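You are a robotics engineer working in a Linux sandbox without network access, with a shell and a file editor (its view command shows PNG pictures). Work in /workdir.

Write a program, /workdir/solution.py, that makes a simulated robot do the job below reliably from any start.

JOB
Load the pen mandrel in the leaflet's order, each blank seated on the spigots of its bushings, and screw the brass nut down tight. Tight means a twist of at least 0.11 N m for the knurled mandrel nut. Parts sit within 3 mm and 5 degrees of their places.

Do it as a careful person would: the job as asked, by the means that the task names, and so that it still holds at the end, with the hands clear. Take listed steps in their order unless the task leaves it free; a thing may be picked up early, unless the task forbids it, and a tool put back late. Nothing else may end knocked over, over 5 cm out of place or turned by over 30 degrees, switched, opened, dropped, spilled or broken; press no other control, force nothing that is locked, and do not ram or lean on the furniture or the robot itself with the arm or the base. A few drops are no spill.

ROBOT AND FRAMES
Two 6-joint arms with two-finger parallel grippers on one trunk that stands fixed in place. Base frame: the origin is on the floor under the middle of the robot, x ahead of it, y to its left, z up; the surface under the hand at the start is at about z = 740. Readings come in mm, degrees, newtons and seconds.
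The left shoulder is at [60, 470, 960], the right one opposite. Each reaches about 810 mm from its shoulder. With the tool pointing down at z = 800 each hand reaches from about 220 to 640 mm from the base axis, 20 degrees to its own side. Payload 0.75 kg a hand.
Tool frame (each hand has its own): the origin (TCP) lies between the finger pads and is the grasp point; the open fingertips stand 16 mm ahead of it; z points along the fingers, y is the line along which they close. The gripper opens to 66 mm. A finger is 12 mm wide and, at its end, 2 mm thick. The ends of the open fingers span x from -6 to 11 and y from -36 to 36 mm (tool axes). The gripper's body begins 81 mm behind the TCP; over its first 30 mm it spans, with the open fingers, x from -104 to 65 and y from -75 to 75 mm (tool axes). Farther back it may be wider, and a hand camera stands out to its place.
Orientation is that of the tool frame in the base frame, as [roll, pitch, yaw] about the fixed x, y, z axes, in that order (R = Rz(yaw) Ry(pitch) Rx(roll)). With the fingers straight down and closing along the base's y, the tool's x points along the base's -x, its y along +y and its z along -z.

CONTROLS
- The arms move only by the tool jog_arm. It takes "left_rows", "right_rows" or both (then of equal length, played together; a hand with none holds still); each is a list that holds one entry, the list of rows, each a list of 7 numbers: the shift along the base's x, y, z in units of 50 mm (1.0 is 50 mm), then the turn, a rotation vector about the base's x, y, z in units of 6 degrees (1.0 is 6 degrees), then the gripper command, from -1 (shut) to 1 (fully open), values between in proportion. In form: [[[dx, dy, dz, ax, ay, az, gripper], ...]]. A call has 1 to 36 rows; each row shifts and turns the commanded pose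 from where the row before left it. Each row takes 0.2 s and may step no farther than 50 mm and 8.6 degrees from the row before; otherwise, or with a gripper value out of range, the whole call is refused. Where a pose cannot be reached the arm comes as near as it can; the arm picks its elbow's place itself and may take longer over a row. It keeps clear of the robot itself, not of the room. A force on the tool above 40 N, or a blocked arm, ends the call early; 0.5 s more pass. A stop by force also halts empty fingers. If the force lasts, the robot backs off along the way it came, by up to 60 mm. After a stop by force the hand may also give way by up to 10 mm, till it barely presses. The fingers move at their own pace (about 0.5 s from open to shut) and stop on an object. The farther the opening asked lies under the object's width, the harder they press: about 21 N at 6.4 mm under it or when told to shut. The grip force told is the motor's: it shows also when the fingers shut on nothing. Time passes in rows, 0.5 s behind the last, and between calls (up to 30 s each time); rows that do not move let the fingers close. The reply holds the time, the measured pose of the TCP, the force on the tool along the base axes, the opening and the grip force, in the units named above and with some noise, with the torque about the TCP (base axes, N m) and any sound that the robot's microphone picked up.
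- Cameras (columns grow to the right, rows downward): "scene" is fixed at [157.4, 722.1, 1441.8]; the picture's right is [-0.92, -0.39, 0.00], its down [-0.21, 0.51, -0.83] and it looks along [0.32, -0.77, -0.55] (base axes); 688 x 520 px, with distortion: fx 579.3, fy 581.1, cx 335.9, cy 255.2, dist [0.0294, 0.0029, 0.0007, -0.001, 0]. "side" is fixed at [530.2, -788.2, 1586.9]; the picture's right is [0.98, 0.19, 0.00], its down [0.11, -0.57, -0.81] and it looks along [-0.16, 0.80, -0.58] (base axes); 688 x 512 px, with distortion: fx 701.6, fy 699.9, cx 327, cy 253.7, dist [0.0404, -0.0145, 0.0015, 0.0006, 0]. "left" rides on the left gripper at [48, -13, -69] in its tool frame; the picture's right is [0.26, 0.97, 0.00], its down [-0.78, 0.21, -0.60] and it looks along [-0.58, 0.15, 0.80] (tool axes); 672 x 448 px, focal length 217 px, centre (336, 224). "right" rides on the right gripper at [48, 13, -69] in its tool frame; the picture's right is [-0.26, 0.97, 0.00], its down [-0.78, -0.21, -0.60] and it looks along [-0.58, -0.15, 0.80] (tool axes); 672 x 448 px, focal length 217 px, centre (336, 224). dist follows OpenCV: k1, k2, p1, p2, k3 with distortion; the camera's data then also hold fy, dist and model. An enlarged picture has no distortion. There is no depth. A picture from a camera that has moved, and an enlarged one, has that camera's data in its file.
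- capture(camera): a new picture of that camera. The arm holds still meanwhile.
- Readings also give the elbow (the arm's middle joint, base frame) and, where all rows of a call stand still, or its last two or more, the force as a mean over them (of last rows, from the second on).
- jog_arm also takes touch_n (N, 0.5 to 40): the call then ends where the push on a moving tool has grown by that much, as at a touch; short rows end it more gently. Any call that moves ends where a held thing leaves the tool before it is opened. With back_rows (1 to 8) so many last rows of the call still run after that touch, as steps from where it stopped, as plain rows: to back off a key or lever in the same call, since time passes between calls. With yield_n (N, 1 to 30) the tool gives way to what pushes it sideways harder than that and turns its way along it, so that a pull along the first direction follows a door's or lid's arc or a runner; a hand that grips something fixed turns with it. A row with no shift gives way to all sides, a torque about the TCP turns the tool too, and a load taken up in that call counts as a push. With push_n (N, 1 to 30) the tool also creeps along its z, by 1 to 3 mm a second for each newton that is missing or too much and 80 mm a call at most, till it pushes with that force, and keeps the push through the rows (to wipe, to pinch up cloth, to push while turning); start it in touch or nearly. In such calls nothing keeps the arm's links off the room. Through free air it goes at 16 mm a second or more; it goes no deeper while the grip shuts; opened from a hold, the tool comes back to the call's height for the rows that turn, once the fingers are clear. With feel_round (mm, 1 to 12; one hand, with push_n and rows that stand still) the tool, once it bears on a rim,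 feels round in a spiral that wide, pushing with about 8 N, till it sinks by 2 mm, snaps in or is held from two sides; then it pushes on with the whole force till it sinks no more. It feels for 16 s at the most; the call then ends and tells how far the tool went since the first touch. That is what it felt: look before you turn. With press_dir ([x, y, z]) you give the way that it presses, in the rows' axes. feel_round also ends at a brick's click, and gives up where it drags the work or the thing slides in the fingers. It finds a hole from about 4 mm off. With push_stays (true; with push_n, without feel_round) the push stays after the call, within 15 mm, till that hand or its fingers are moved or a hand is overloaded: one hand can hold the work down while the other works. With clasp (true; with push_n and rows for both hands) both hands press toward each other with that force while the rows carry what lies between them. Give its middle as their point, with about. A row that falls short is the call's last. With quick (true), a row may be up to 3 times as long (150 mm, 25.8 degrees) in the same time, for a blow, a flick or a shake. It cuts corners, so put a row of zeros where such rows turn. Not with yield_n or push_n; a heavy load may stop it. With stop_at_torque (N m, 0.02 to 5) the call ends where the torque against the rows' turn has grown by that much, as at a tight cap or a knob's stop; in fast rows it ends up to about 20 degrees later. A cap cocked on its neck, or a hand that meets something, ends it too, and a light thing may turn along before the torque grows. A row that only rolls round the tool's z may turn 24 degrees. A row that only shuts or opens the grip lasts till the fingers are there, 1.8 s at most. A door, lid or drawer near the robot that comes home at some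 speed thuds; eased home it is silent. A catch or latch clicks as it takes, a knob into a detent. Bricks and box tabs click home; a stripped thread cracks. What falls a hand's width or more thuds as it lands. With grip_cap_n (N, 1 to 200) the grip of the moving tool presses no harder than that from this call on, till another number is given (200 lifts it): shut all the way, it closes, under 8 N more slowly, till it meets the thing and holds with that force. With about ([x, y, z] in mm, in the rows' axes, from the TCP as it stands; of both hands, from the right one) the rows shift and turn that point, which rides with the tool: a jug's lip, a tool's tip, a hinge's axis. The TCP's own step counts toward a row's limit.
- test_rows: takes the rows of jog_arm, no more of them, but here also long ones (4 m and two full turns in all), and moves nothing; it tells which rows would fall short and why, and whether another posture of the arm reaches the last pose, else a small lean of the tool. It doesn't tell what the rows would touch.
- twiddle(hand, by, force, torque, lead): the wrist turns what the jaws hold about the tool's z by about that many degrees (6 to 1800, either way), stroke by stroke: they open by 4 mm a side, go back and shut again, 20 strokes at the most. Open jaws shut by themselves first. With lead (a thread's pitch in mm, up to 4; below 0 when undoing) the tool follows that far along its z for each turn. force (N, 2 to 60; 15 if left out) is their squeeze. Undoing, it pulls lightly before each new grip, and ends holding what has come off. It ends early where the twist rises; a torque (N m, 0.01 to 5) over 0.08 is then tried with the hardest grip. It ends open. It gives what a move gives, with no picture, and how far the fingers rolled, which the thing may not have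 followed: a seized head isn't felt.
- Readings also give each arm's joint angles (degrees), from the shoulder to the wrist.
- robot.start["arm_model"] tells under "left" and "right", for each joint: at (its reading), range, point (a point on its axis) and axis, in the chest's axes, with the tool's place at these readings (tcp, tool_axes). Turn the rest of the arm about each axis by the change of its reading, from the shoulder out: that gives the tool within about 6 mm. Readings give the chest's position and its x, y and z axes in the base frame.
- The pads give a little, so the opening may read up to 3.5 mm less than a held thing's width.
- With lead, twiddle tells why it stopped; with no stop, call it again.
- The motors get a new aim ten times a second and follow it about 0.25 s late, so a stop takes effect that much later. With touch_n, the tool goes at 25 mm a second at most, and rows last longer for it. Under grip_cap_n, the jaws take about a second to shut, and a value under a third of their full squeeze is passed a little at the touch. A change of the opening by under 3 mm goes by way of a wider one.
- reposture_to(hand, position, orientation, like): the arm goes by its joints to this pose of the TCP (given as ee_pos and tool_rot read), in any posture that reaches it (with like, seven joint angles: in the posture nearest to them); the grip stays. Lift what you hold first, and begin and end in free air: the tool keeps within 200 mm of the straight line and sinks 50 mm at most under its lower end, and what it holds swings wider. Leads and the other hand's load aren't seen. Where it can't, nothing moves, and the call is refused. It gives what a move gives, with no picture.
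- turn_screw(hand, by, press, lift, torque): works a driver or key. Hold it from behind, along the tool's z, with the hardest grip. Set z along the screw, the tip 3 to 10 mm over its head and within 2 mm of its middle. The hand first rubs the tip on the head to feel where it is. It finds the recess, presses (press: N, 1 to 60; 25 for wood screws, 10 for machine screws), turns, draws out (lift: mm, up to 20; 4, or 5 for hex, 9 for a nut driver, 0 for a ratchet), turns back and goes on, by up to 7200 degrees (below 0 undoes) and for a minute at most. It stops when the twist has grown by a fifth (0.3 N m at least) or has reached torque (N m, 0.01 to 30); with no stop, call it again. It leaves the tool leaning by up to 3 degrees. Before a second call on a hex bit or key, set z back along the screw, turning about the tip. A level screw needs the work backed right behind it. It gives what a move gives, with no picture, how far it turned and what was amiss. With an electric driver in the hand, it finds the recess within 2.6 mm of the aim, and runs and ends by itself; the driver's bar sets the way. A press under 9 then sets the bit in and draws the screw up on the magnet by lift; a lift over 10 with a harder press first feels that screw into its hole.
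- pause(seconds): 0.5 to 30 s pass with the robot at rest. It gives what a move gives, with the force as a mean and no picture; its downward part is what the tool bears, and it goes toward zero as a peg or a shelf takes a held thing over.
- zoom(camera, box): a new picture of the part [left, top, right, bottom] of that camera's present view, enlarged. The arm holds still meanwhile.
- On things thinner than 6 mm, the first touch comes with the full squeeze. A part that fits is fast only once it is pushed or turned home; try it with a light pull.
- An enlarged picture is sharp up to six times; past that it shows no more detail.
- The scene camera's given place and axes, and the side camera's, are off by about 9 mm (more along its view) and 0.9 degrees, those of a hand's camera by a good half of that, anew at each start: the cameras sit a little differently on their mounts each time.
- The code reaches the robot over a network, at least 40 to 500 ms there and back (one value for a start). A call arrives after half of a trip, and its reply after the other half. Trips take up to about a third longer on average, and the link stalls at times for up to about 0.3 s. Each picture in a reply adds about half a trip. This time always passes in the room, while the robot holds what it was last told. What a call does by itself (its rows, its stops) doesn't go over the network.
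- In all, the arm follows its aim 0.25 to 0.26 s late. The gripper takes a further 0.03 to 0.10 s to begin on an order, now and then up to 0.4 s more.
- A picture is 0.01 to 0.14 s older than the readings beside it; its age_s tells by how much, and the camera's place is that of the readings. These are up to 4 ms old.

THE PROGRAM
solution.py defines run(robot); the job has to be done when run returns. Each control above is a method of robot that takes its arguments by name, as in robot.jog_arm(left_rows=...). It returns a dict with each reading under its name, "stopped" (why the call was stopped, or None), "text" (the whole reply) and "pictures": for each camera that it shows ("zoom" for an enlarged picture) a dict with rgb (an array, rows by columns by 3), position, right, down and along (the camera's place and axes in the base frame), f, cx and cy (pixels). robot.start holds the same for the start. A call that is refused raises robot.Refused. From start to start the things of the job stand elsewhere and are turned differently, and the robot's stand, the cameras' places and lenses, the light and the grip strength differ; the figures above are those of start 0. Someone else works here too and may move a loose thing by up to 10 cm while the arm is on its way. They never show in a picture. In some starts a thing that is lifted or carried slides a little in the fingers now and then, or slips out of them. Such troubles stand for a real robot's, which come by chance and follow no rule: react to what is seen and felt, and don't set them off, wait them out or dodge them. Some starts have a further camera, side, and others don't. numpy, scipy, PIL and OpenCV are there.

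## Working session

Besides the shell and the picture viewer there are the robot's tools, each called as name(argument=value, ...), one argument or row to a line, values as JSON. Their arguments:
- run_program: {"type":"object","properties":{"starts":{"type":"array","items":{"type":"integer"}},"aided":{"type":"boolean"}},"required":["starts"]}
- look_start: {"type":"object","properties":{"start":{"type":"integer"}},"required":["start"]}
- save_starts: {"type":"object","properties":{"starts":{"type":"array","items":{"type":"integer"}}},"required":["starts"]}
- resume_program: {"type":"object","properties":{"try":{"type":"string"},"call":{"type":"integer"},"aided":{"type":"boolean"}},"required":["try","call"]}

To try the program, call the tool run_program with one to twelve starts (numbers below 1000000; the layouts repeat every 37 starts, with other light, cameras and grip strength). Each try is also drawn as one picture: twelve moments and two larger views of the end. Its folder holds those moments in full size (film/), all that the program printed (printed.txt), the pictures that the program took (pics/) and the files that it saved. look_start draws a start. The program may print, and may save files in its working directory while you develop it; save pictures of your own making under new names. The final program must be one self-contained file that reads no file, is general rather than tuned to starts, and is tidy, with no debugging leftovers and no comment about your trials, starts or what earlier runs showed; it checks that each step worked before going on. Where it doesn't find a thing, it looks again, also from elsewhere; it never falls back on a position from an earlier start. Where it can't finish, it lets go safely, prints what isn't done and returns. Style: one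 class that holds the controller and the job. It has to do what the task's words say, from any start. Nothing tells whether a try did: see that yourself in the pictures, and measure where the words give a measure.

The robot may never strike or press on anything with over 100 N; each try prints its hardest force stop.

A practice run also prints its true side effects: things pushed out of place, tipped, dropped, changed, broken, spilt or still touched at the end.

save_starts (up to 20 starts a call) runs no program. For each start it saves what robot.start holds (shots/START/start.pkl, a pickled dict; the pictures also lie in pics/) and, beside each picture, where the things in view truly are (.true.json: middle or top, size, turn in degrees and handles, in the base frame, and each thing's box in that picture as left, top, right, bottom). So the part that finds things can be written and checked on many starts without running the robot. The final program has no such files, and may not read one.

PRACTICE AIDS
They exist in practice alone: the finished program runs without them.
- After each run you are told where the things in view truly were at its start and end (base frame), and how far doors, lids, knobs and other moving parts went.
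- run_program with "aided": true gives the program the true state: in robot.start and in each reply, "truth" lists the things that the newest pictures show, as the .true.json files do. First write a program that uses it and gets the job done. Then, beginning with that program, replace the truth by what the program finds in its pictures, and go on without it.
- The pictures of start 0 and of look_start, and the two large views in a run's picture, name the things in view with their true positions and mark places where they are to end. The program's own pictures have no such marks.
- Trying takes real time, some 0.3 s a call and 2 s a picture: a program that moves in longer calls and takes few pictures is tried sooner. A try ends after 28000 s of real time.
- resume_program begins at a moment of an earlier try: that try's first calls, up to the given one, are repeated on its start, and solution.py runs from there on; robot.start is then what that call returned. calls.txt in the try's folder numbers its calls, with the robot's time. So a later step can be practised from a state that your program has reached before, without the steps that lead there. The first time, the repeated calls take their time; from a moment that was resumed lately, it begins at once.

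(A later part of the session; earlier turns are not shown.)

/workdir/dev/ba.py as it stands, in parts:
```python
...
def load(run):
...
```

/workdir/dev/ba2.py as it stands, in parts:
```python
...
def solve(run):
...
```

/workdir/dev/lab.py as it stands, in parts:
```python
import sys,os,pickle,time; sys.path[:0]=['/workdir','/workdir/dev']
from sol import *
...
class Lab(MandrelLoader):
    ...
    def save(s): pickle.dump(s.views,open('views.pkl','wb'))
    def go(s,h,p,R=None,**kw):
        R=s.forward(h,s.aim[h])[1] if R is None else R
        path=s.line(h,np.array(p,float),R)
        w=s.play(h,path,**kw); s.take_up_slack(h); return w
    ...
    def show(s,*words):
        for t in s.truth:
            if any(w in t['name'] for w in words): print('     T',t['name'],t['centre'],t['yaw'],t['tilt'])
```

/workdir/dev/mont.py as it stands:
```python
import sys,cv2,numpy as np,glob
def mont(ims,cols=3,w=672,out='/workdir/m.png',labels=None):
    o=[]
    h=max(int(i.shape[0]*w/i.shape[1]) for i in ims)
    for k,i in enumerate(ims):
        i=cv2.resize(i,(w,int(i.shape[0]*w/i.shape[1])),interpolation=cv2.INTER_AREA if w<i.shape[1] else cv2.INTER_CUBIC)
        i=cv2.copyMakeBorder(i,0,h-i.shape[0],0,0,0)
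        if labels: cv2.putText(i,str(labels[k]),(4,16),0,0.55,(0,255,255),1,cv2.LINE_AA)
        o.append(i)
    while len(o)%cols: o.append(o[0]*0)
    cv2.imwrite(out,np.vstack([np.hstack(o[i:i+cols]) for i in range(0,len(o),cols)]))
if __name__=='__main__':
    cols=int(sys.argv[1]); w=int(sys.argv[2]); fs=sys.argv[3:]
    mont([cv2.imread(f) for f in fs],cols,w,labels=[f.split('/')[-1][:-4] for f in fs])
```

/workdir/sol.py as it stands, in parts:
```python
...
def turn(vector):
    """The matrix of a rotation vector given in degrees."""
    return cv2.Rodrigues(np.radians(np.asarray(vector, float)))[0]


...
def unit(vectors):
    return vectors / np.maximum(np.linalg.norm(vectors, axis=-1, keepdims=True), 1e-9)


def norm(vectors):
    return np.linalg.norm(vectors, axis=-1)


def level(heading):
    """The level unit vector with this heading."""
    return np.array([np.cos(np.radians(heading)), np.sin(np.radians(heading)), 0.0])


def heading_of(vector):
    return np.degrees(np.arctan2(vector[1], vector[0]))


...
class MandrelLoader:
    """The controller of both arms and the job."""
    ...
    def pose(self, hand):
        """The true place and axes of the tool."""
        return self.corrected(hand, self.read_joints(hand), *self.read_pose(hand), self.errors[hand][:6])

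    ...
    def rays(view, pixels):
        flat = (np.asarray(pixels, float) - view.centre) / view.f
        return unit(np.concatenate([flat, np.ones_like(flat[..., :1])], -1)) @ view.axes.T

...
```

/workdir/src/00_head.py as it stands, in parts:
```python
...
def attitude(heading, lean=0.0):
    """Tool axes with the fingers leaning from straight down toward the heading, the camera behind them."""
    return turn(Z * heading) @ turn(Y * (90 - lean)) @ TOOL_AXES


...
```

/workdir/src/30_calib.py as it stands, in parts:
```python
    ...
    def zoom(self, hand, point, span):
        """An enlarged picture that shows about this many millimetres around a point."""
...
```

View /workdir/m1.png

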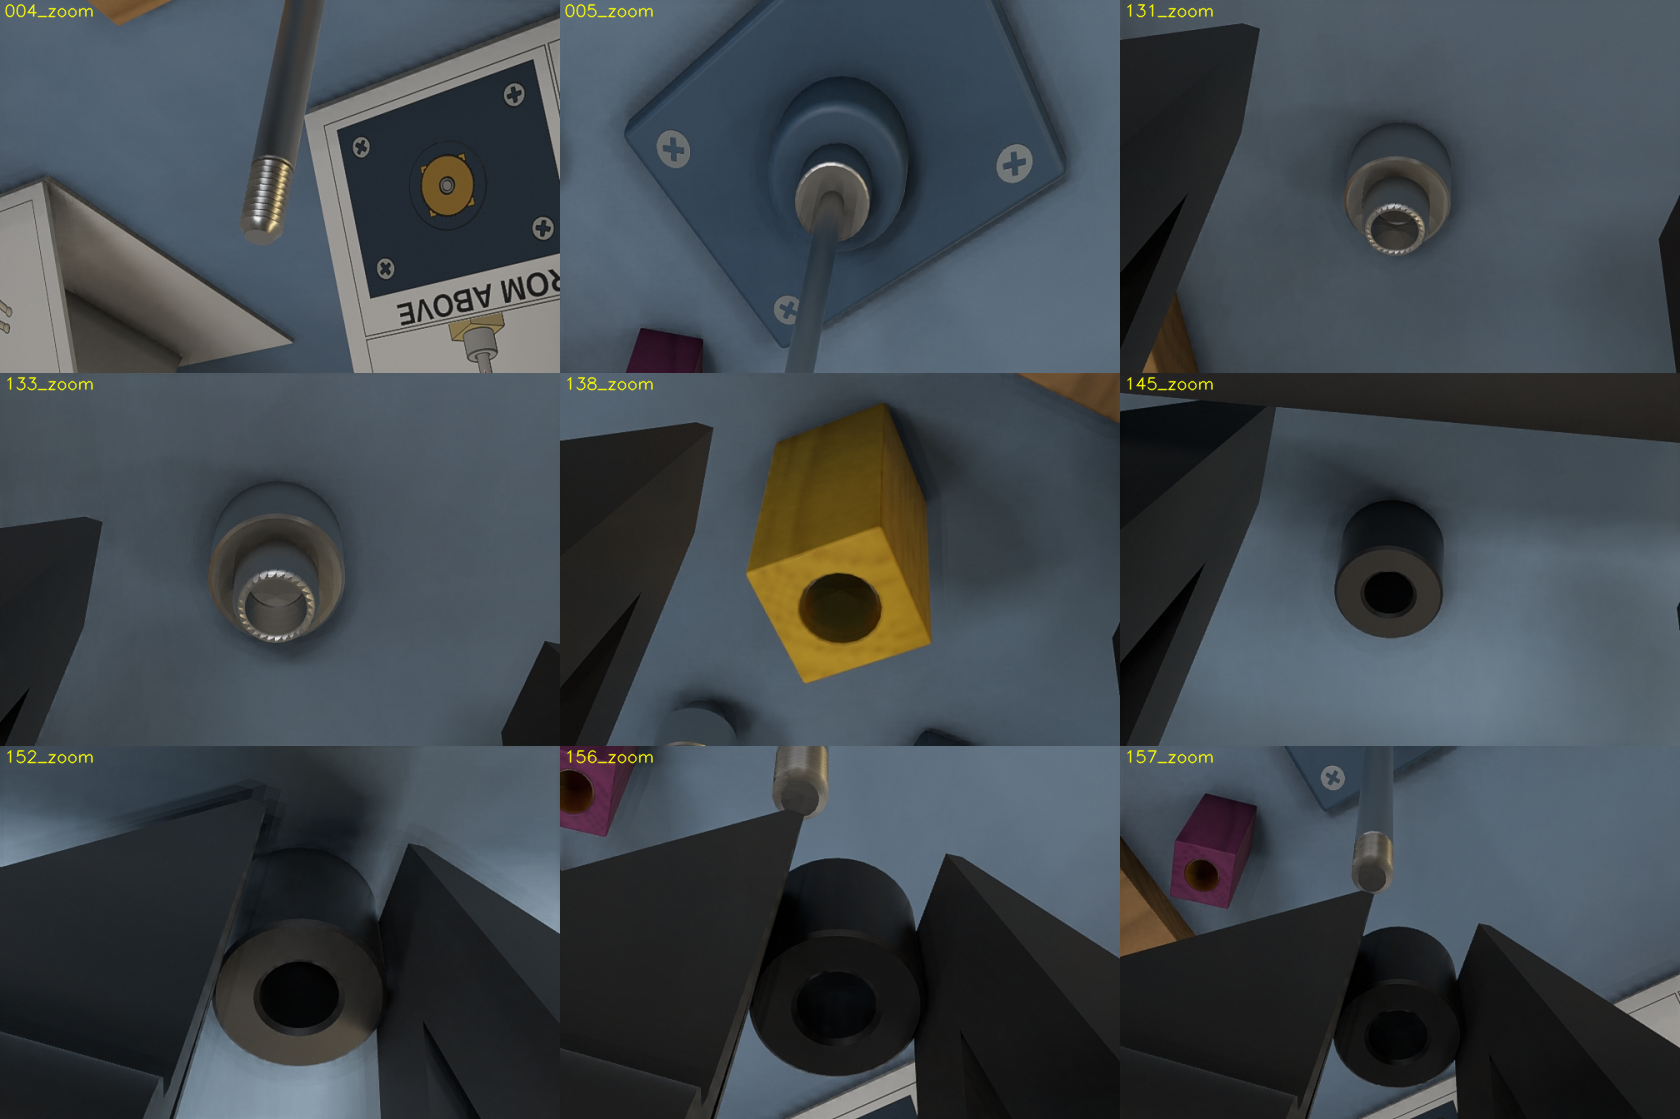

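View /workdir/m2.png

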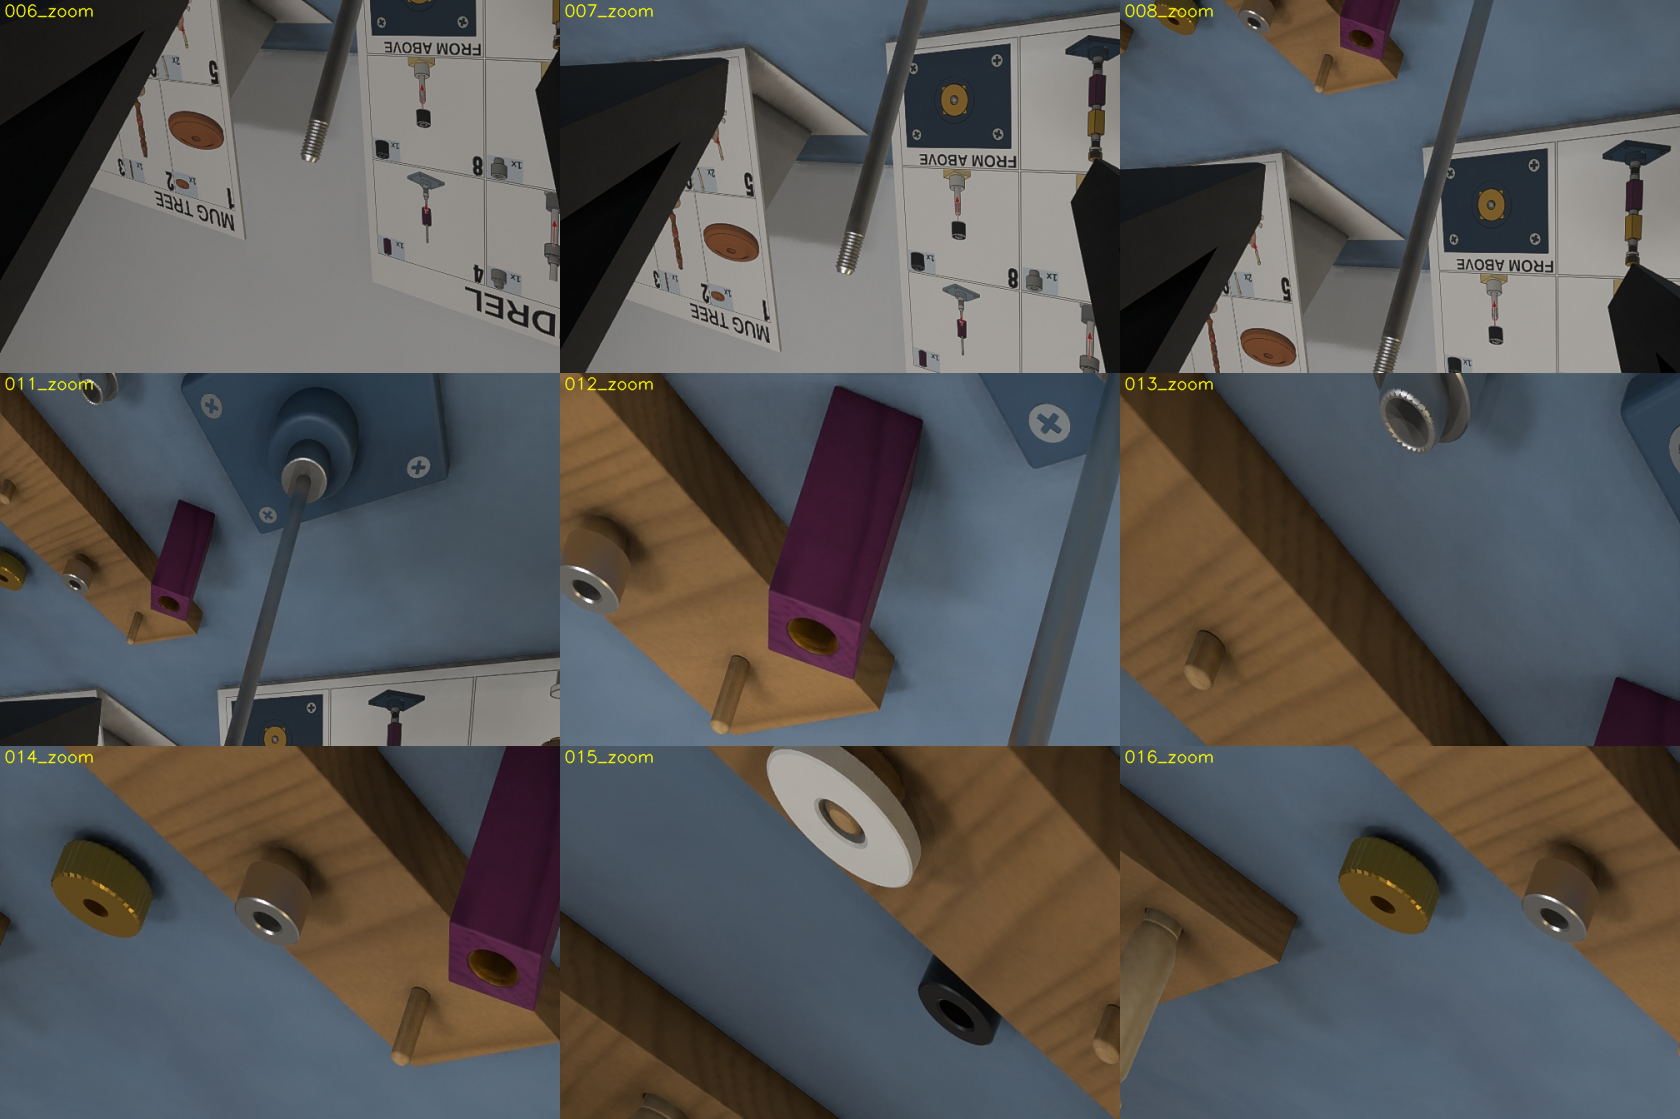

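```bash
cd /workdir && cat > dev/eng.py <<'EOF'
import sys; sys.path[:0]=['/workdir','/workdir/dev']
from sol import *
np.set_printoptions(precision=2,suppress=True,linewidth=200)

def turned_shape(profile, bore, flat=0.0):
    """A part turned to this profile of (radius, height) pairs, or a square one of this half width."""
    profile = np.array(profile, float)
    points, tangents = [], []
    ends = profile[[0, -1], 1]
    for radius, height in [*([] if flat else profile), *((bore, end) for end in ends if bore)]:
        angle = np.linspace(0, 2 * np.pi, int(radius * 6) + 8, endpoint=False)
        points.append(np.c_[radius * np.cos(angle), radius * np.sin(angle), np.full(len(angle), height)])
        tangents.append(np.cross(Z, points[-1]) / radius)
    if flat:
        for quarter in (turn(Z * 90 * n) for n in range(4)):
            for a, b in [([flat, -flat, end], [flat, flat, end]) for end in ends] + [([flat, flat, ends[0]], [flat, flat, ends[1]])]:
                line = np.linspace(a, b, int(norm(np.subtract(b, a))))[1:-1] @ quarter
                points.append(line); tangents.append(np.tile(unit(line[1] - line[0]), (len(line), 1)))
    walls = [] if flat else [(r0, z0, z1) for (r0, z0), (r1, z1) in zip(profile, profile[1:]) if r0 == r1]
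    return Record(profile=profile, bore=bore, flat=flat, walls=walls, points=np.vstack(points), tangents=np.vstack(tangents))

def inside(shape, points):
    radial = norm(points[..., :2])
    reach = np.abs(points[..., :2]).max(-1) if shape.flat else radial
    outer = np.minimum(*(np.interp(points[..., 2] + d, shape.profile[:, 1], shape.profile[:, 0], 0, 0) for d in (-0.1, 0.1)))
    return (reach < outer - 0.1) & (radial > shape.bore + 0.05)

def outline(shape, place, axes, view):
    eye = (view.place - place) @ axes
    points, tangents = [shape.points], [shape.tangents]
    for radius, low, high in shape.walls:
        heights = np.linspace(low, high, min(int(high - low) * 2 + 3, 60))[1:-1]
        for sign in (-1, 1):
            spoke = level(heading_of(eye) + sign * np.degrees(np.arccos(min(radius / norm(eye[:2]), 1))))
            points.append(radius * spoke + heights[:, None] * Z); tangents.append(np.tile(Z, (len(heights), 1)))
    points, tangents = np.vstack(points), np.vstack(tangents)
    sight = points[:, None] + unit(eye - points)[:, None] * np.geomspace(0.4, 40, 14)[:, None]
    seen = ~inside(shape, sight).any(1)
    return points[seen], tangents[seen]

def edge_map(view, blur=1.0):
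    image = cv2.GaussianBlur(np.log(view.rgb.astype(np.float32) + 15), (0, 0), blur)
    gx, gy = cv2.Sobel(image, -1, 1, 0), cv2.Sobel(image, -1, 0, 1)
    xx, yy, xy = (gx * gx).sum(2), (gy * gy).sum(2), (gx * gy).sum(2)
    scale = 0.5*(xx + yy) + cv2.GaussianBlur(xx + yy, (0, 0), 2.5*blur) + 8 * np.median(xx + yy)
    return np.dstack([xx - yy, 2 * xy]) / scale[..., None]

project=MandrelLoader.project
def drawn(shape, place, axes, view):
    points, tangents = outline(shape, place, axes, view)
    world = place + points @ axes.T
    pixels = project(view, world)
    along = unit(project(view, world + 0.1 * tangents @ axes.T) - pixels)
    normals = np.c_[-along[:, 1], along[:, 0]]
    return world, pixels, normals

def sample(image, pixels):
    return cv2.remap(image, pixels.astype(np.float32), None, cv2.INTER_LINEAR)

def fit(shape, place, axes, views, spread, sigmas=(6,5,4,3,3,2,2,1.5,1.5,1,1,1)):
    """spread: 6 sd (world shift xyz, turn xyz)"""
    total=np.zeros(6); place=np.array(place,float)
    for sigma in sigmas:
        H=np.diag(1/np.square(spread)); g=-H@total; sc=[]
        for view in views:
            if not hasattr(view,'edges'): view.edges=edge_map(view)
            world,pixels,normals=drawn(shape,place,axes,view)
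            offs=np.linspace(-2.5,2.5,21)*sigma
            dbl=np.c_[normals[:,0]**2-normals[:,1]**2,2*normals[:,0]*normals[:,1]]
            r=(sample(view.edges,pixels[:,None]+offs[:,None]*normals[:,None])*dbl[:,None]).sum(2)
            sc.append(r[:,10])
            w=np.maximum(r,0)**4*np.exp(-0.5*(offs/sigma)**2)
            s=w.sum(1); d=(w@offs)/(s+1e-9); c=s/(s+0.1)
            J=np.stack([((project(view,world+0.01*m)-pixels)*normals).sum(1)/0.01 for m in [*np.eye(3),*(np.cross(np.radians(e),world-place) for e in np.eye(3))]],1)
            W=c/sigma**2/4
            H=H+(J.T*W)@J; g=g+(J.T*W)@d
        st=np.linalg.solve(H,g)*1.3; total+=st; place=place+st[:3]; axes=turn(st[3:])@axes
    return place,axes,np.concatenate(sc).mean(),np.sqrt(np.diag(np.linalg.inv(H)))

def spot(shape, place, axes, view, reach):
    if not hasattr(view,'edges'): view.edges=edge_map(view)
    world,pixels,normals=drawn(shape,place,axes,view)
    dbl=np.c_[normals[:,0]**2-normals[:,1]**2,2*normals[:,0]*normals[:,1]]
    coarse=cv2.GaussianBlur(view.edges,(0,0),2)
    n=int(reach*view.f/norm(place-view.place)/3)
    sh=np.mgrid[-n:n+1,-n:n+1].reshape(2,-1).T*3.
    s=(sample(coarse,pixels[None]+sh[:,None])*dbl).sum(2).mean(1)
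    ray=MandrelLoader.rays(view,project(view,place)+sh[s.argmax()])
    return view.place+ray*(place[2]-view.place[2])/ray[2],s.max()

def overlay(shape,place,axes,view,img=None,k=1,col=(0,255,0),gain=1.0):
    img=np.clip(cv2.resize(view.rgb[...,::-1],None,fx=k,fy=k,interpolation=cv2.INTER_CUBIC)*gain,0,255).astype(np.uint8) if img is None else img
    for p in drawn(shape,place,axes,view)[1]: cv2.circle(img,tuple(int(x) for x in np.round(((p+.5)*k-.5)*16)),12,col,-1,cv2.LINE_AA,4)
    return img
def crop(img,c,half):
    x,y=int(c[0]),int(c[1]); img=cv2.copyMakeBorder(img,half*2,half*2,half*2,half*2,0); return img[y+half:y+3*half,x+half:x+3*half]
EOF
cat > dev/t1.py <<'EOF'
from eng import *
from mont import mont
import pickle,time
V=pickle.load(open('/workdir/runs/007_start12/views.pkl','rb'))
for i,v in enumerate(V): print(i,v.call,v.place,round(v.f),v.width)
sp=turned_shape([(7,-7),(7.5,-6.5),(7.5,6.5),(7,7)],3.6)
eb=turned_shape([(7.5,-9),(8,-8.5),(8,2.5),(7.5,3),(4.7,3),(4.7,8.5),(4.2,9)],3.6)
ye=turned_shape([(10,-22),(10,22)],5.2,10)
ims=[]
for sh,p,yaw,ids in [(sp,[237,337,747],0,[22,23,24]),(eb,[440,340,749],0,[18,19]),(ye,[328,208,762],137,[20,21])]:
  for i in ids:
    v=V[i]; t=time.time(); p=np.array(p,float); R=turn(Z*yaw)
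    p1,s=spot(sh,p,R,v,6)
    p2,R2,sc,sd=fit(sh,p1,R,[v],[5,5,3,1,1,5])
    print(i,p1,round(s,2),p2,R2[:,2],round(sc,2),sd,round(time.time()-t,2))
    ims.append(crop(overlay(sh,p2,R2,v,k=2,gain=1.5),project(v,p2)*2,280))
mont(ims,4,420)
EOF
cd dev && python3 t1.py
```

```text
0 3 [ 311.22  210.16 1011.56] 1302 65.9
1 4 [ 311.22  210.16 1011.56] 1127 65.9
2 5 [ 311.22  210.16 1011.46] 217 65.9
3 7 [ 279.82  112.74 1007.9 ] 1303 65.9
4 8 [ 280.25  112.26 1007.9 ] 915 65.9
5 9 [ 280.25  112.27 1008.2 ] 217 65.9
6 11 [ 408.38  239.04 1018.16] 1302 65.9
7 12 [ 408.38  239.04 1018.16] 990 65.9
8 13 [ 408.38  239.04 1018.16] 217 65.9
9 15 [ 362.52  144.2  1043.9 ] 1302 65.9
10 16 [ 362.52  144.2  1043.9 ] 1169 65.9
11 17 [ 362.52  144.2  1043.9 ] 217 65.9
12 95 [ 342.6   164.79 1043.81] 471 65.9
13 97 [ 342.02  165.17 1044.02] 736 40.2
14 99 [ 342.6   164.88 1043.91] 1099 19.7
15 101 [ 342.11  164.97 1043.73] 1302 0.0
16 106 [274.6   96.67 891.11] 1302 39.6
17 108 [296.1   73.78 868.48] 1302 39.6
18 112 [357.92 355.3  887.64] 1302 39.6
19 114 [388.91 345.89 867.46] 1302 39.6
20 118 [302.71 283.42 913.55] 1302 39.6
21 120 [305.8  258.13 892.35] 1302 39.6
22 124 [157.88 337.36 881.61] 1303 39.6
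23 126 [184.53 333.96 863.21] 1302 39.6
24 128 [187.85 332.83 831.89] 989 39.6
25 130 [188.14 333.05 831.78] 1303 13.1
26 133 [ 361.7   143.54 1048.89] 1302 13.1
27 134 [ 361.8   143.55 1048.88] 962 13.1
22 [238.34 336.01 747.  ] 0.5 [237.5  335.94 748.22] [-0.01  0.    1.  ] 0.79 [0.18 0.02 0.3  0.24 0.32 5.  ] 0.08
23 [238.64 335.96 747.  ] 0.48 [237.82 336.05 748.58] [-0.  0.  1.] 0.74 [0.1  0.02 0.2  0.19 0.23 5.  ] 0.08
24 [238.44 336.22 747.  ] 0.47 [238.04 336.16 747.87] [-0.01 -0.    1.  ] 0.74 [0.1  0.02 0.15 0.2  0.26 5.  ] 0.08
18 [440.45 340.33 749.  ] 0.4 [442.58 339.73 745.08] [-0.01  0.01  1.  ] 0.53 [0.19 0.04 0.33 0.22 0.29 4.99] 0.08
19 [441.51 339.57 749.  ] 0.39 [442.09 339.6  747.55] [-0.01  0.    1.  ] 0.56 [0.09 0.02 0.2  0.17 0.21 5.  ] 0.09
20 [329.75 206.92 762.  ] 0.47 [329.74 206.32 761.06] [-0.  0.  1.] 0.84 [0.05 0.11 0.23 0.12 0.08 0.14] 0.08
21 [330.74 206.7  762.  ] 0.43 [330.7  206.76 761.88] [-0.    0.01  1.  ] 0.84 [0.03 0.06 0.16 0.09 0.06 0.11] 0.09
```

View /workdir/m.png

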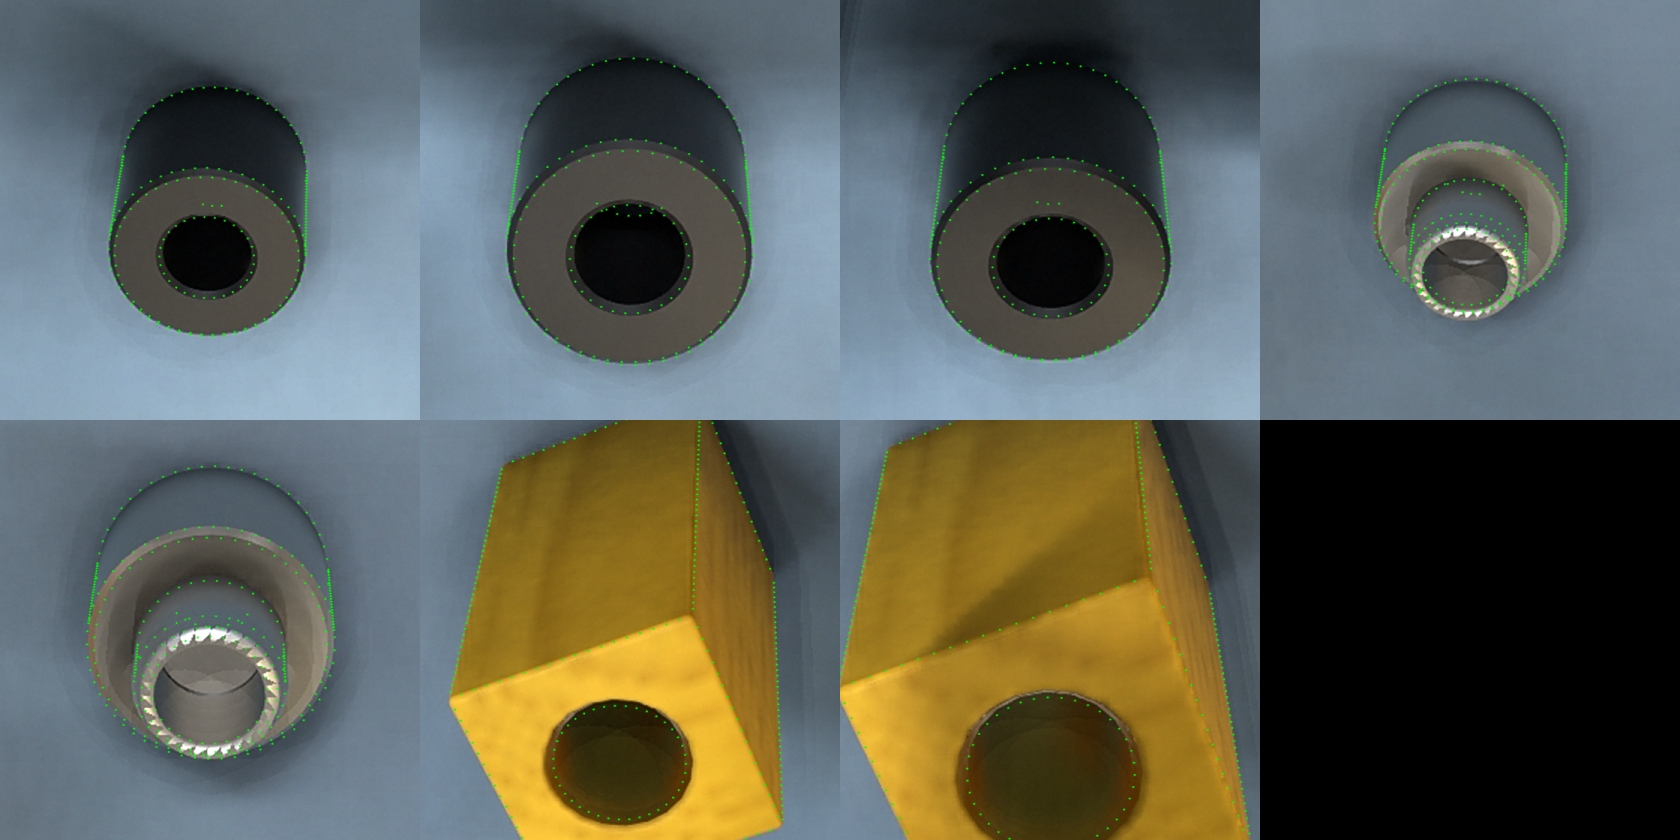

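```bash
cd /workdir && cat > solution.py <<'EOF'
import sys; sys.path.insert(0,'/workdir/dev')
from lab import *
def run(robot):
    m=Lab(robot,'/workdir/runs/006_start12/errors.pkl')
    def look(h,p,heading,lean,back,up,span,tag):
        p=np.array(p,float); R=attitude(heading,lean)
        q=p-back*level(heading)+up*Z
        w=m.go(h,q,R,rest=3)
        m.zoom(h,p,span); print(len(m.views)-1,tag,w); 
    def over(h,p,heading,lean,back):
        q=np.array(p,float)-back*level(heading); q[2]=990
        c=m.pose(h)[0].copy(); c[2]=max(c[2],990); m.go(h,c); m.go(h,q,attitude(heading,lean))
    m.go('right',[250,-330,1100],attitude(0))
    h='left'
    p=[440,340,749]; over(h,p,10,10,30); look(h,p,10,10,10,60,25,'eb'); look(h,p,10,30,40,55,25,'eb'); look(h,p,10,52,55,55,25,'eb'); 
    p=[401,119,755]; over(h,p,-45,20,90); look(h,p,-45,30,70,90,90,'base'); look(h,p,-45,30,70,90,40,'base');
    p=[401,119,931]; look(h,p,-45,30,70,10,20,'tip');look(h,p,-45,30,40,-10,20,'tip'); look(h,p,-45,10,30,-40,20,'tip'); look(h,p,-45,10,30,20,20,'tip');look(h,p,-45,10,0,35,20,'tip')
    m.go(h,[250,330,1100],attitude(0))
    h='right'
    p=[403,-112,748]; over(h,p,60,10,10); look(h,p,60,10,10,110,30,'nut'); look(h,p,90,10,0,60,30,'nut');
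    p=[407,-30,767]; look(h,p,60,10,10,70,30,'eb2'); look(h,p,60,30,40,70,30,'eb2')
    p=[311,-30,768]; look(h,p,60,30,40,80,30,'wa');look(h,p,60,10,10,70,30,'wa')
    p=[344,54,752]; look(h,p,70,25,30,110,30,'mb');
    m.show('middle'); 
    look(h,p,70,35,40,75,30,'mb'); look(h,p,70,25,10,60,30,'mb')
    p=[403,-112,748]; over(h,p,-20,30,60);look(h,p,-20,35,60,100,30,'nut');
    m.save()
EOF
```

```text
(no output)
```

run_program(
  starts=[12],
  aided=true,
)

```text
start 12: the program ran to its end; ended at 79 s after 50 calls; force stops 0; side effects: none; picture: runs/011_start12/film.png
truly, at the start (base frame, mm): black spacer middle [237.0, 337.0, 747.0], turned 49.0 degrees; end bushing middle [440.0, 340.0, 749.0], turned 84.0 degrees; purple pen blank middle [420.0, 39.0, 766.0], turned -43.0 degrees; middle bushing middle [344.0, 54.0, 752.0], turned -23.0 degrees; yellow pen blank middle [328.0, 208.0, 762.0], turned 137.0 degrees; end bushing middle [407.0, -30.0, 767.0], turned -90.0 degrees; black spacer middle [346.0, -78.0, 747.0], turned -5.0 degrees; nylon washer middle [311.0, -30.0, 768.0], turned -90.0 degrees; knurled mandrel nut middle [403.0, -112.0, 748.0], turned -109.0 degrees; maple peg middle [273.0, -203.0, 784.0], turned -90.0 degrees; maple peg middle [328.0, -203.0, 784.0], turned -90.0 degrees; maple peg middle [383.0, -203.0, 784.0], turned -90.0 degrees; right peg board middle [383.0, -30.0, 760.0], turned -90.0 degrees; left peg board middle [383.0, 270.0, 760.0], turned -90.0 degrees; maple peg middle [273.0, -257.0, 784.0], turned -90.0 degrees; maple peg middle [328.0, -257.0, 784.0], turned -90.0 degrees
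truly, at the end (base frame, mm): black spacer middle [237.0, 337.0, 747.0], turned 49.0 degrees; end bushing middle [440.0, 340.0, 749.0], turned 84.0 degrees; purple pen blank middle [420.0, 39.0, 766.0], turned -43.0 degrees; middle bushing middle [344.0, 54.0, 752.0], turned -23.0 degrees; yellow pen blank middle [328.0, 208.0, 762.0], turned 137.0 degrees; end bushing middle [407.0, -30.0, 767.0], turned -90.0 degrees; black spacer middle [346.0, -78.0, 747.0], turned -5.0 degrees; nylon washer middle [311.0, -30.0, 768.0], turned -90.0 degrees; knurled mandrel nut middle [403.0, -112.0, 748.0], turned -109.0 degrees; right peg board middle [383.0, -30.0, 760.0], turned -90.0 degrees; maple peg middle [328.0, -203.0, 784.0], turned -90.0 degrees; maple peg middle [383.0, -203.0, 784.0], turned -90.0 degrees; maple peg middle [273.0, -203.0, 784.0], turned -90.0 degrees; dowel board middle [328.0, -230.0, 749.0], turned -90.0 degrees; maple peg middle [328.0, -257.0, 784.0], turned -90.0 degrees; maple peg middle [383.0, -257.0, 784.0], turned -90.0 degrees
0 eb None
1 eb None
2 eb None
3 base None
4 base None
5 tip None
6 tip None
7 tip None
8 tip None
9 tip None
10 nut None
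11 nut None
12 eb2 None
13 eb2 None
14 wa None
15 wa None
16 mb None
     T middle bushing [344.0, 54.0, 752.0] -23.0 0
17 mb None
18 mb None
19 nut None
```

```bash
cd /workdir && python3 - <<'EOF'
import sys; sys.path.insert(0,'dev')
from eng import *
from mont import mont
import pickle
V=pickle.load(open('/workdir/runs/011_start12/views.pkl','rb'))
mont([np.clip(v.rgb[...,::-1]*1.4,0,255).astype(np.uint8) for v in V],4,440,labels=range(len(V)))
EOF
```

```text
(no output)
```

View /workdir/m.png

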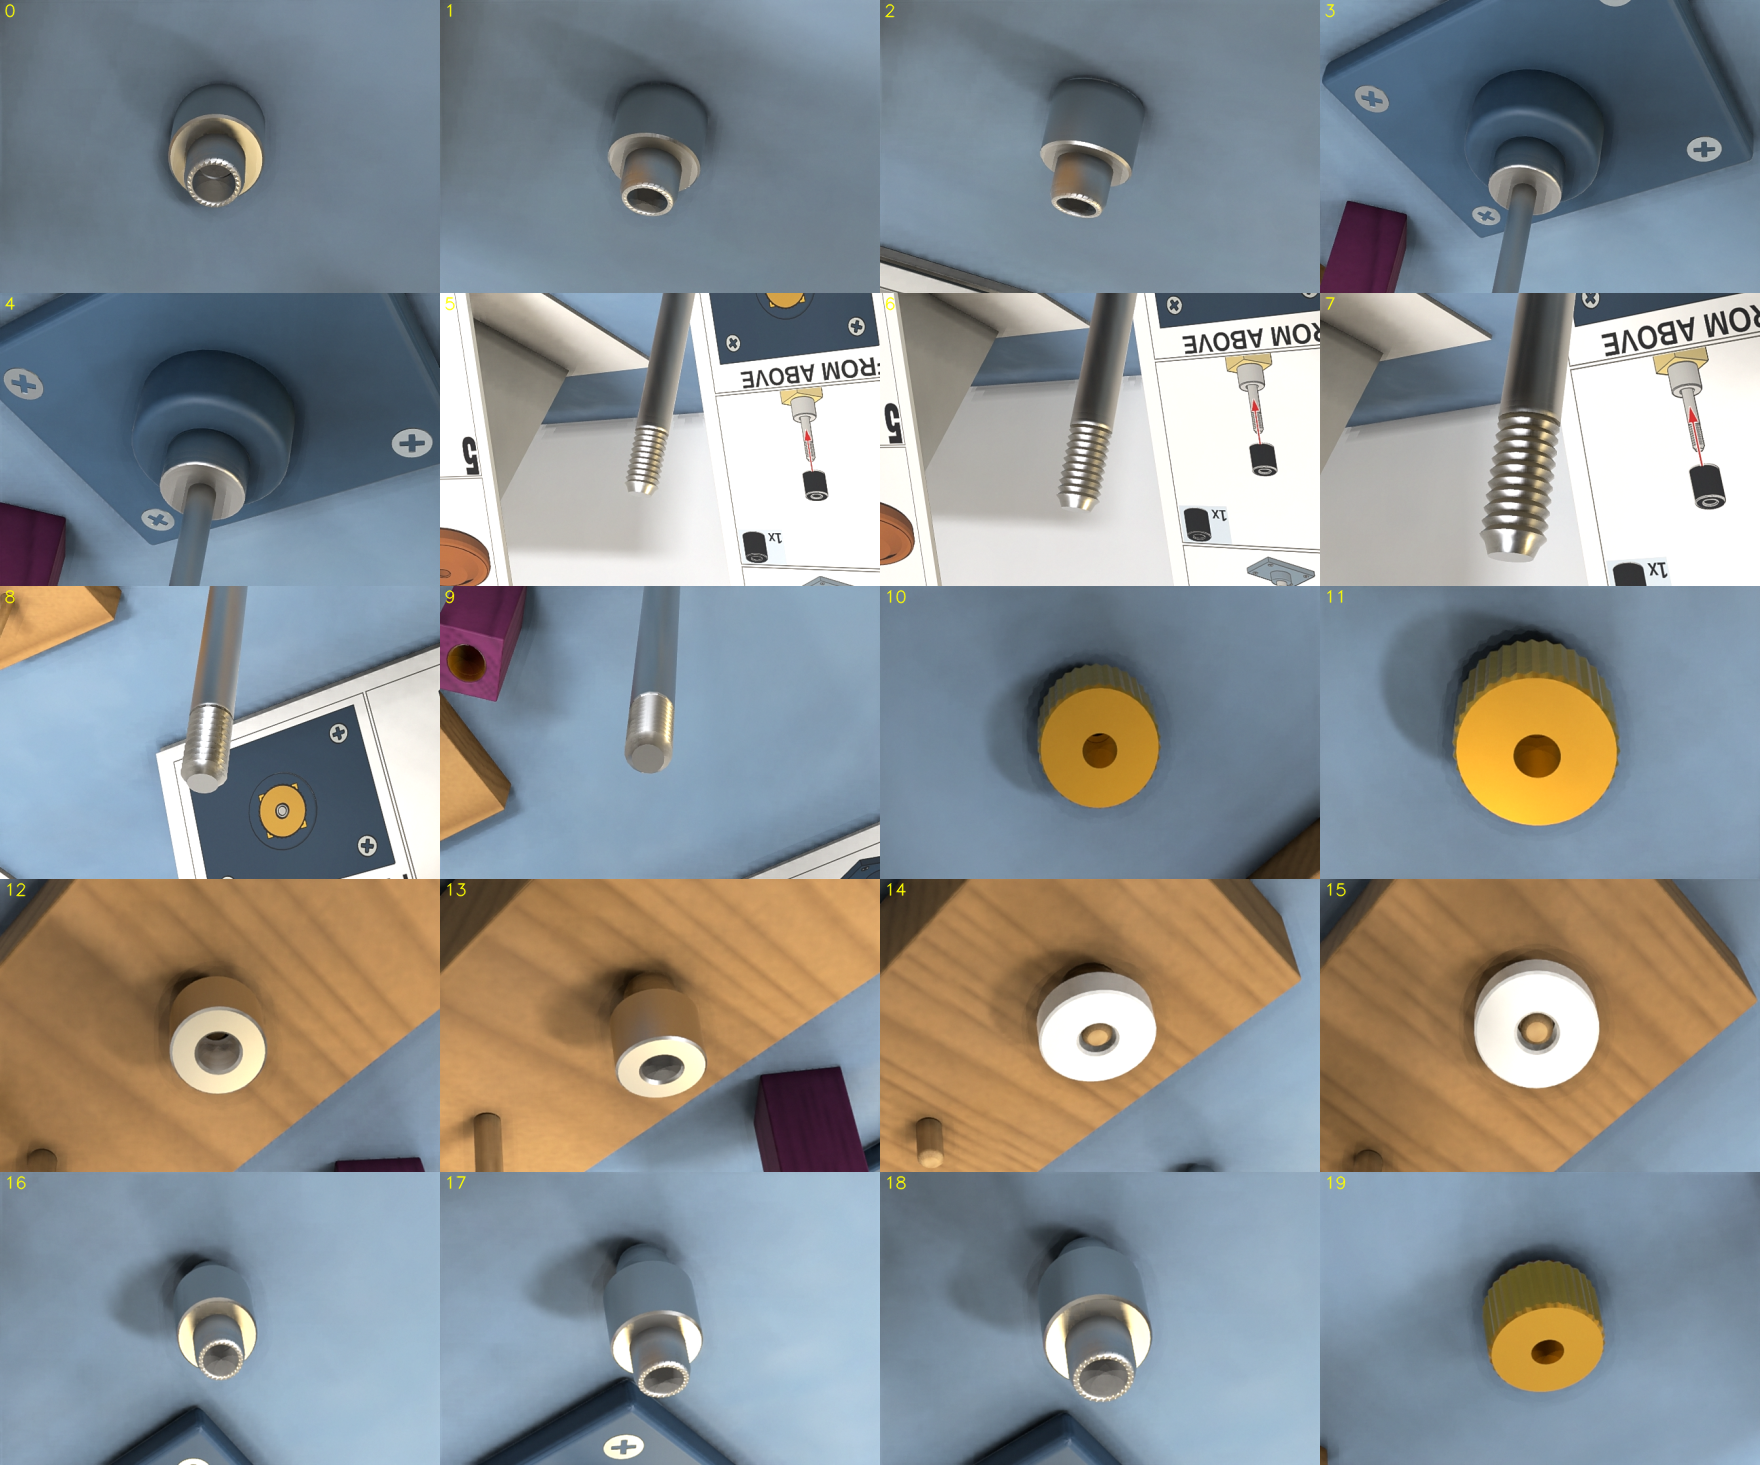

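```bash
cd /workdir/dev && cat > t2.py <<'EOF'
from eng import *
from mont import mont
import pickle,time
V=pickle.load(open('/workdir/runs/011_start12/views.pkl','rb'))
U=pickle.load(open('/workdir/runs/007_start12/views.pkl','rb'))
ims=[]
def study(name,make,par,jobs,spread=[3,3,1.0,.5,.5,5]):
    par=np.array(par,float); poses=[]
    sh=make(*par)
    for v,p,R in jobs:
        p1,s=spot(sh,np.array(p,float),R,v,5); poses.append(fit(sh,p1,R,[v],spread)[:2])
    def score(par,sig=(2,1.5,1,1)):
        sh=make(*par); out=[fit(sh,p,R,[v],spread,sig) for (v,_,_),(p,R) in zip(jobs,poses)]
        return np.mean([o[2] for o in out]),[o[:2] for o in out]
    best,poses=score(par)
    for step in (0.5,0.25,0.25,0.1,0.1,0.05):
        for j in range(len(par)):
            for sg in (1,-1):
                while True:
                    q=par.copy(); q[j]+=sg*step
                    if q[j]<=0.01: break
                    s,ps=score(q)
                    if s>best+1e-4: best,poses,par=s,ps,q
                    else: break
    print(name,par,round(best,3),[p for p,R in poses])
    sh=make(*par)
    for (v,_,_),(p,R) in list(zip(jobs,poses))[-2:]: ims.append(crop(overlay(sh,p,R,v,k=2,gain=1.5),project(v,p)*2,280))
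I=np.eye(3); F=turn(X*180)
study('sp',lambda c,b,cb:turned_shape([(7.5-c,-7),(7.5,c-7),(7.5,7-c),(7.5-c,7)],b),[.5,3.7,1],[(U[i],[237,337,747],I) for i in (22,23,24)])
eb=lambda r,h,c,rs,cs,b:turned_shape([(r-c,-9),(r,c-9),(r,h-9-c),(r-c,h-9),(rs,h-9),(rs,9-cs),(rs-.6,9)],b)
study('eb',eb,[8,10,.4,4.7,1,3.7],[(U[i],[440,340,749],I) for i in (18,19)]+[(V[i],[440,340,749],I) for i in (0,1,2)])
study('eb2',eb,[8,10,.4,4.7,1,3.7],[(V[i],[407,-30,767],F) for i in (12,13)])
mb=lambda H,r,h,c,rs,cs,b:turned_shape([(rs-.6,-H),(rs,cs-H),(rs,-h),(r-c,-h),(r,c-h),(r,h-c),(r-c,h),(rs,h),(rs,H-cs),(rs-.6,H)],b)
study('mb',mb,[12.5,8,5,.4,4.7,1,3.7],[(V[i],[344,54,752.5],I) for i in (16,17,18)])
study('wa',lambda r,h,c,b:turned_shape([(r-c,-h),(r,c-h),(r,h-c),(r-c,h)],b),[10.5,2.5,.5,3.7],[(V[i],[311,-30,768.5],I) for i in (14,15)])
study('nut',lambda r,h,rt,c,b:turned_shape([(r,8-h),(r,8-c),(rt,8)],b),[12,11,11.5,.5,3.3],[(V[i],[403,-112,748],I) for i in (10,11,19)])
study('ye',lambda r,b:turned_shape([(r,-22),(r,22)],b,r),[10,5.6],[(U[i],[328,208,762],turn(Z*137)) for i in (20,21)])
mont(ims,5,350)
EOF
time python3 t2.py
```

```text
sp [0.35 3.15 2.1 ] 0.854 [array([237.9 , 335.93, 747.39]), array([238.13, 336.07, 747.77]), array([238.34, 336.18, 747.24])]
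eb [ 8.25 10.65  0.45  4.2   1.1   3.6 ] 0.653 [array([444.85, 339.28, 742.18]), array([444.07, 339.39, 743.68]), array([444.51, 340.88, 743.16]), array([448.3 , 340.96, 745.2 ]), array([449.55, 340.69, 746.14])]
eb2 [ 7.6  11.    0.4   4.7   1.5   3.75] 0.806 [array([406.37, -31.92, 769.9 ]), array([406.27, -32.6 , 769.13])]
mb [12.45  7.8   5.5   0.35  4.8   2.35  3.35] 0.75 [array([345.21,  53.55, 751.14]), array([345.21,  52.78, 752.19]), array([344.77,  53.3 , 751.66])]
wa [10.2  2.5  0.4  3.7] 0.9 [array([309.21, -33.73, 772.37]), array([309.85, -32.38, 773.4 ])]
nut [11.85 11.2  11.4   0.8   3.35] 0.798 [array([ 403.73, -112.35,  748.13]), array([ 403.62, -113.14,  749.05]), array([ 403.04, -111.25,  748.24])]
ye [9.7 5.6] 0.928 [array([329.03, 208.32, 764.87]), array([330.04, 208.13, 765.2 ])]
real	0m9.129s
user	0m8.882s
sys	0m0.472s
```

View /workdir/m.png

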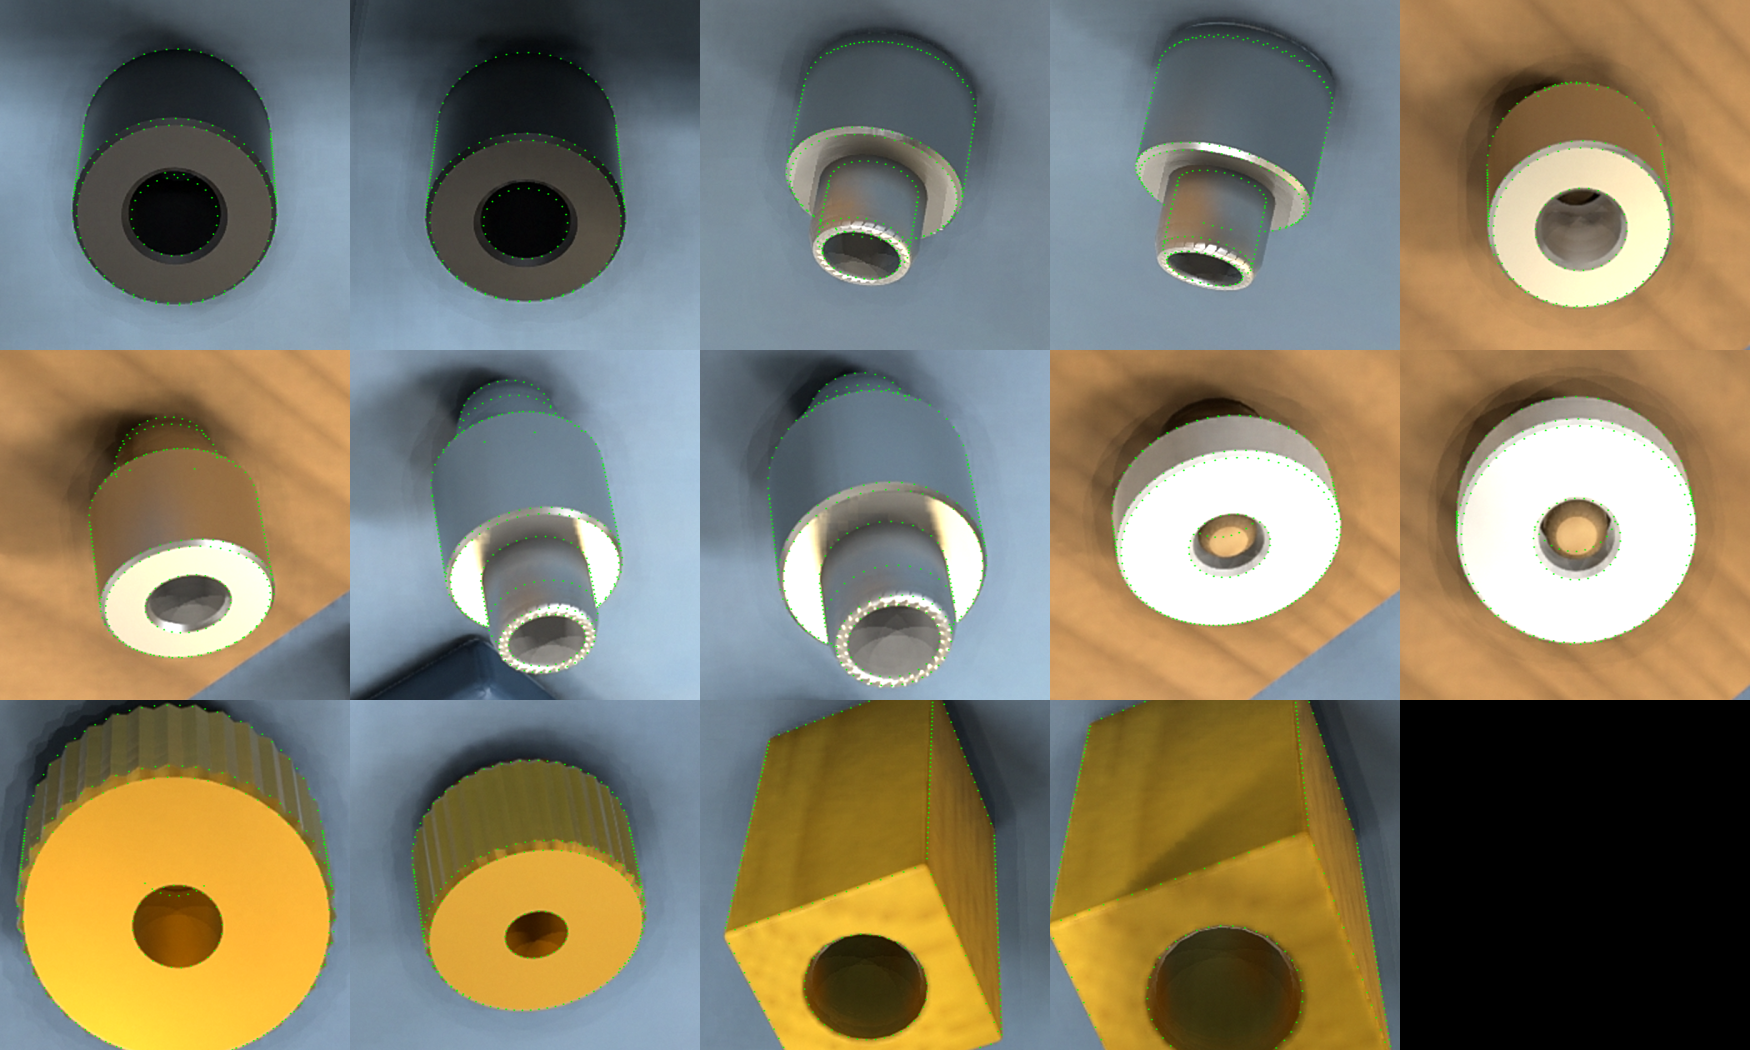

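```bash
cd /workdir/dev && cat > t3.py <<'EOF'
from eng import *
from mont import mont
import pickle,time
V=pickle.load(open('/workdir/runs/011_start12/views.pkl','rb'))
U=pickle.load(open('/workdir/runs/007_start12/views.pkl','rb'))
def rect(v,p,w,z0,z1,k,step=1,gain=1.6):
    p=np.array(p,float); d=level(heading_of(p-v.place)); s=np.cross(d,Z)
    u,z=np.meshgrid(np.arange(-w*k,w*k)/k,z1-np.arange((z1-z0)*k)/k)
    P=np.r_[p[:2],0]+u[...,None]*s+z[...,None]*Z
    im=cv2.remap(v.rgb[...,::-1],project(v,P).astype(np.float32),None,cv2.INTER_CUBIC)
    im=np.clip(im*gain,0,255).astype(np.uint8); o=im.copy()
    for a in range(-w,w+1,step):
        for b in range(z0,z1+1,step): cv2.circle(im,((a+w)*k,(z1-b)*k),2 if (a%5==0 and b%5==0) else 1,(0,0,255) if (a%5==0 and b%5==0) else (0,255,0),-1)
    for b in range(z0,z1+1):
        if b%5==0: cv2.putText(im,str(b),(0,(z1-b)*k),0,.5,(0,255,255))
    return im
rod=turned_shape([(3.1,-60),(3.1,-2),(2,0)],0)
for vs in ([V[5],V[6],V[7],V[8],V[9]],[U[0],U[3],U[6],U[9]]):
    ps=[]
    p,R,s,sd=fit(rod,[401,119,937],np.eye(3),vs,[3,3,3,.1,.1,1],(12,10,8,6,5,4,3,2,2,1.5,1,1)); print(p,s,sd)
    if len(vs)==5: tip=p
ims=[rect(V[2],[441.3,340,749],11,737,762,28,gain=2),rect(V[7],tip,11,917,942,28),rect(V[4],tip,22,738,788,14,gain=2)]
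mont(ims,3,616)
EOF
time python3 t3.py
```

```text
[400.34 118.67 937.31] 0.2980780327238546 [0.04 0.03 0.03 0.06 0.08 1.  ]
[399.4  119.3  940.25] 0.3940564656206735 [0.03 0.03 0.04 0.05 0.06 1.  ]
real	0m0.909s
user	0m1.016s
sys	0m0.104s
```

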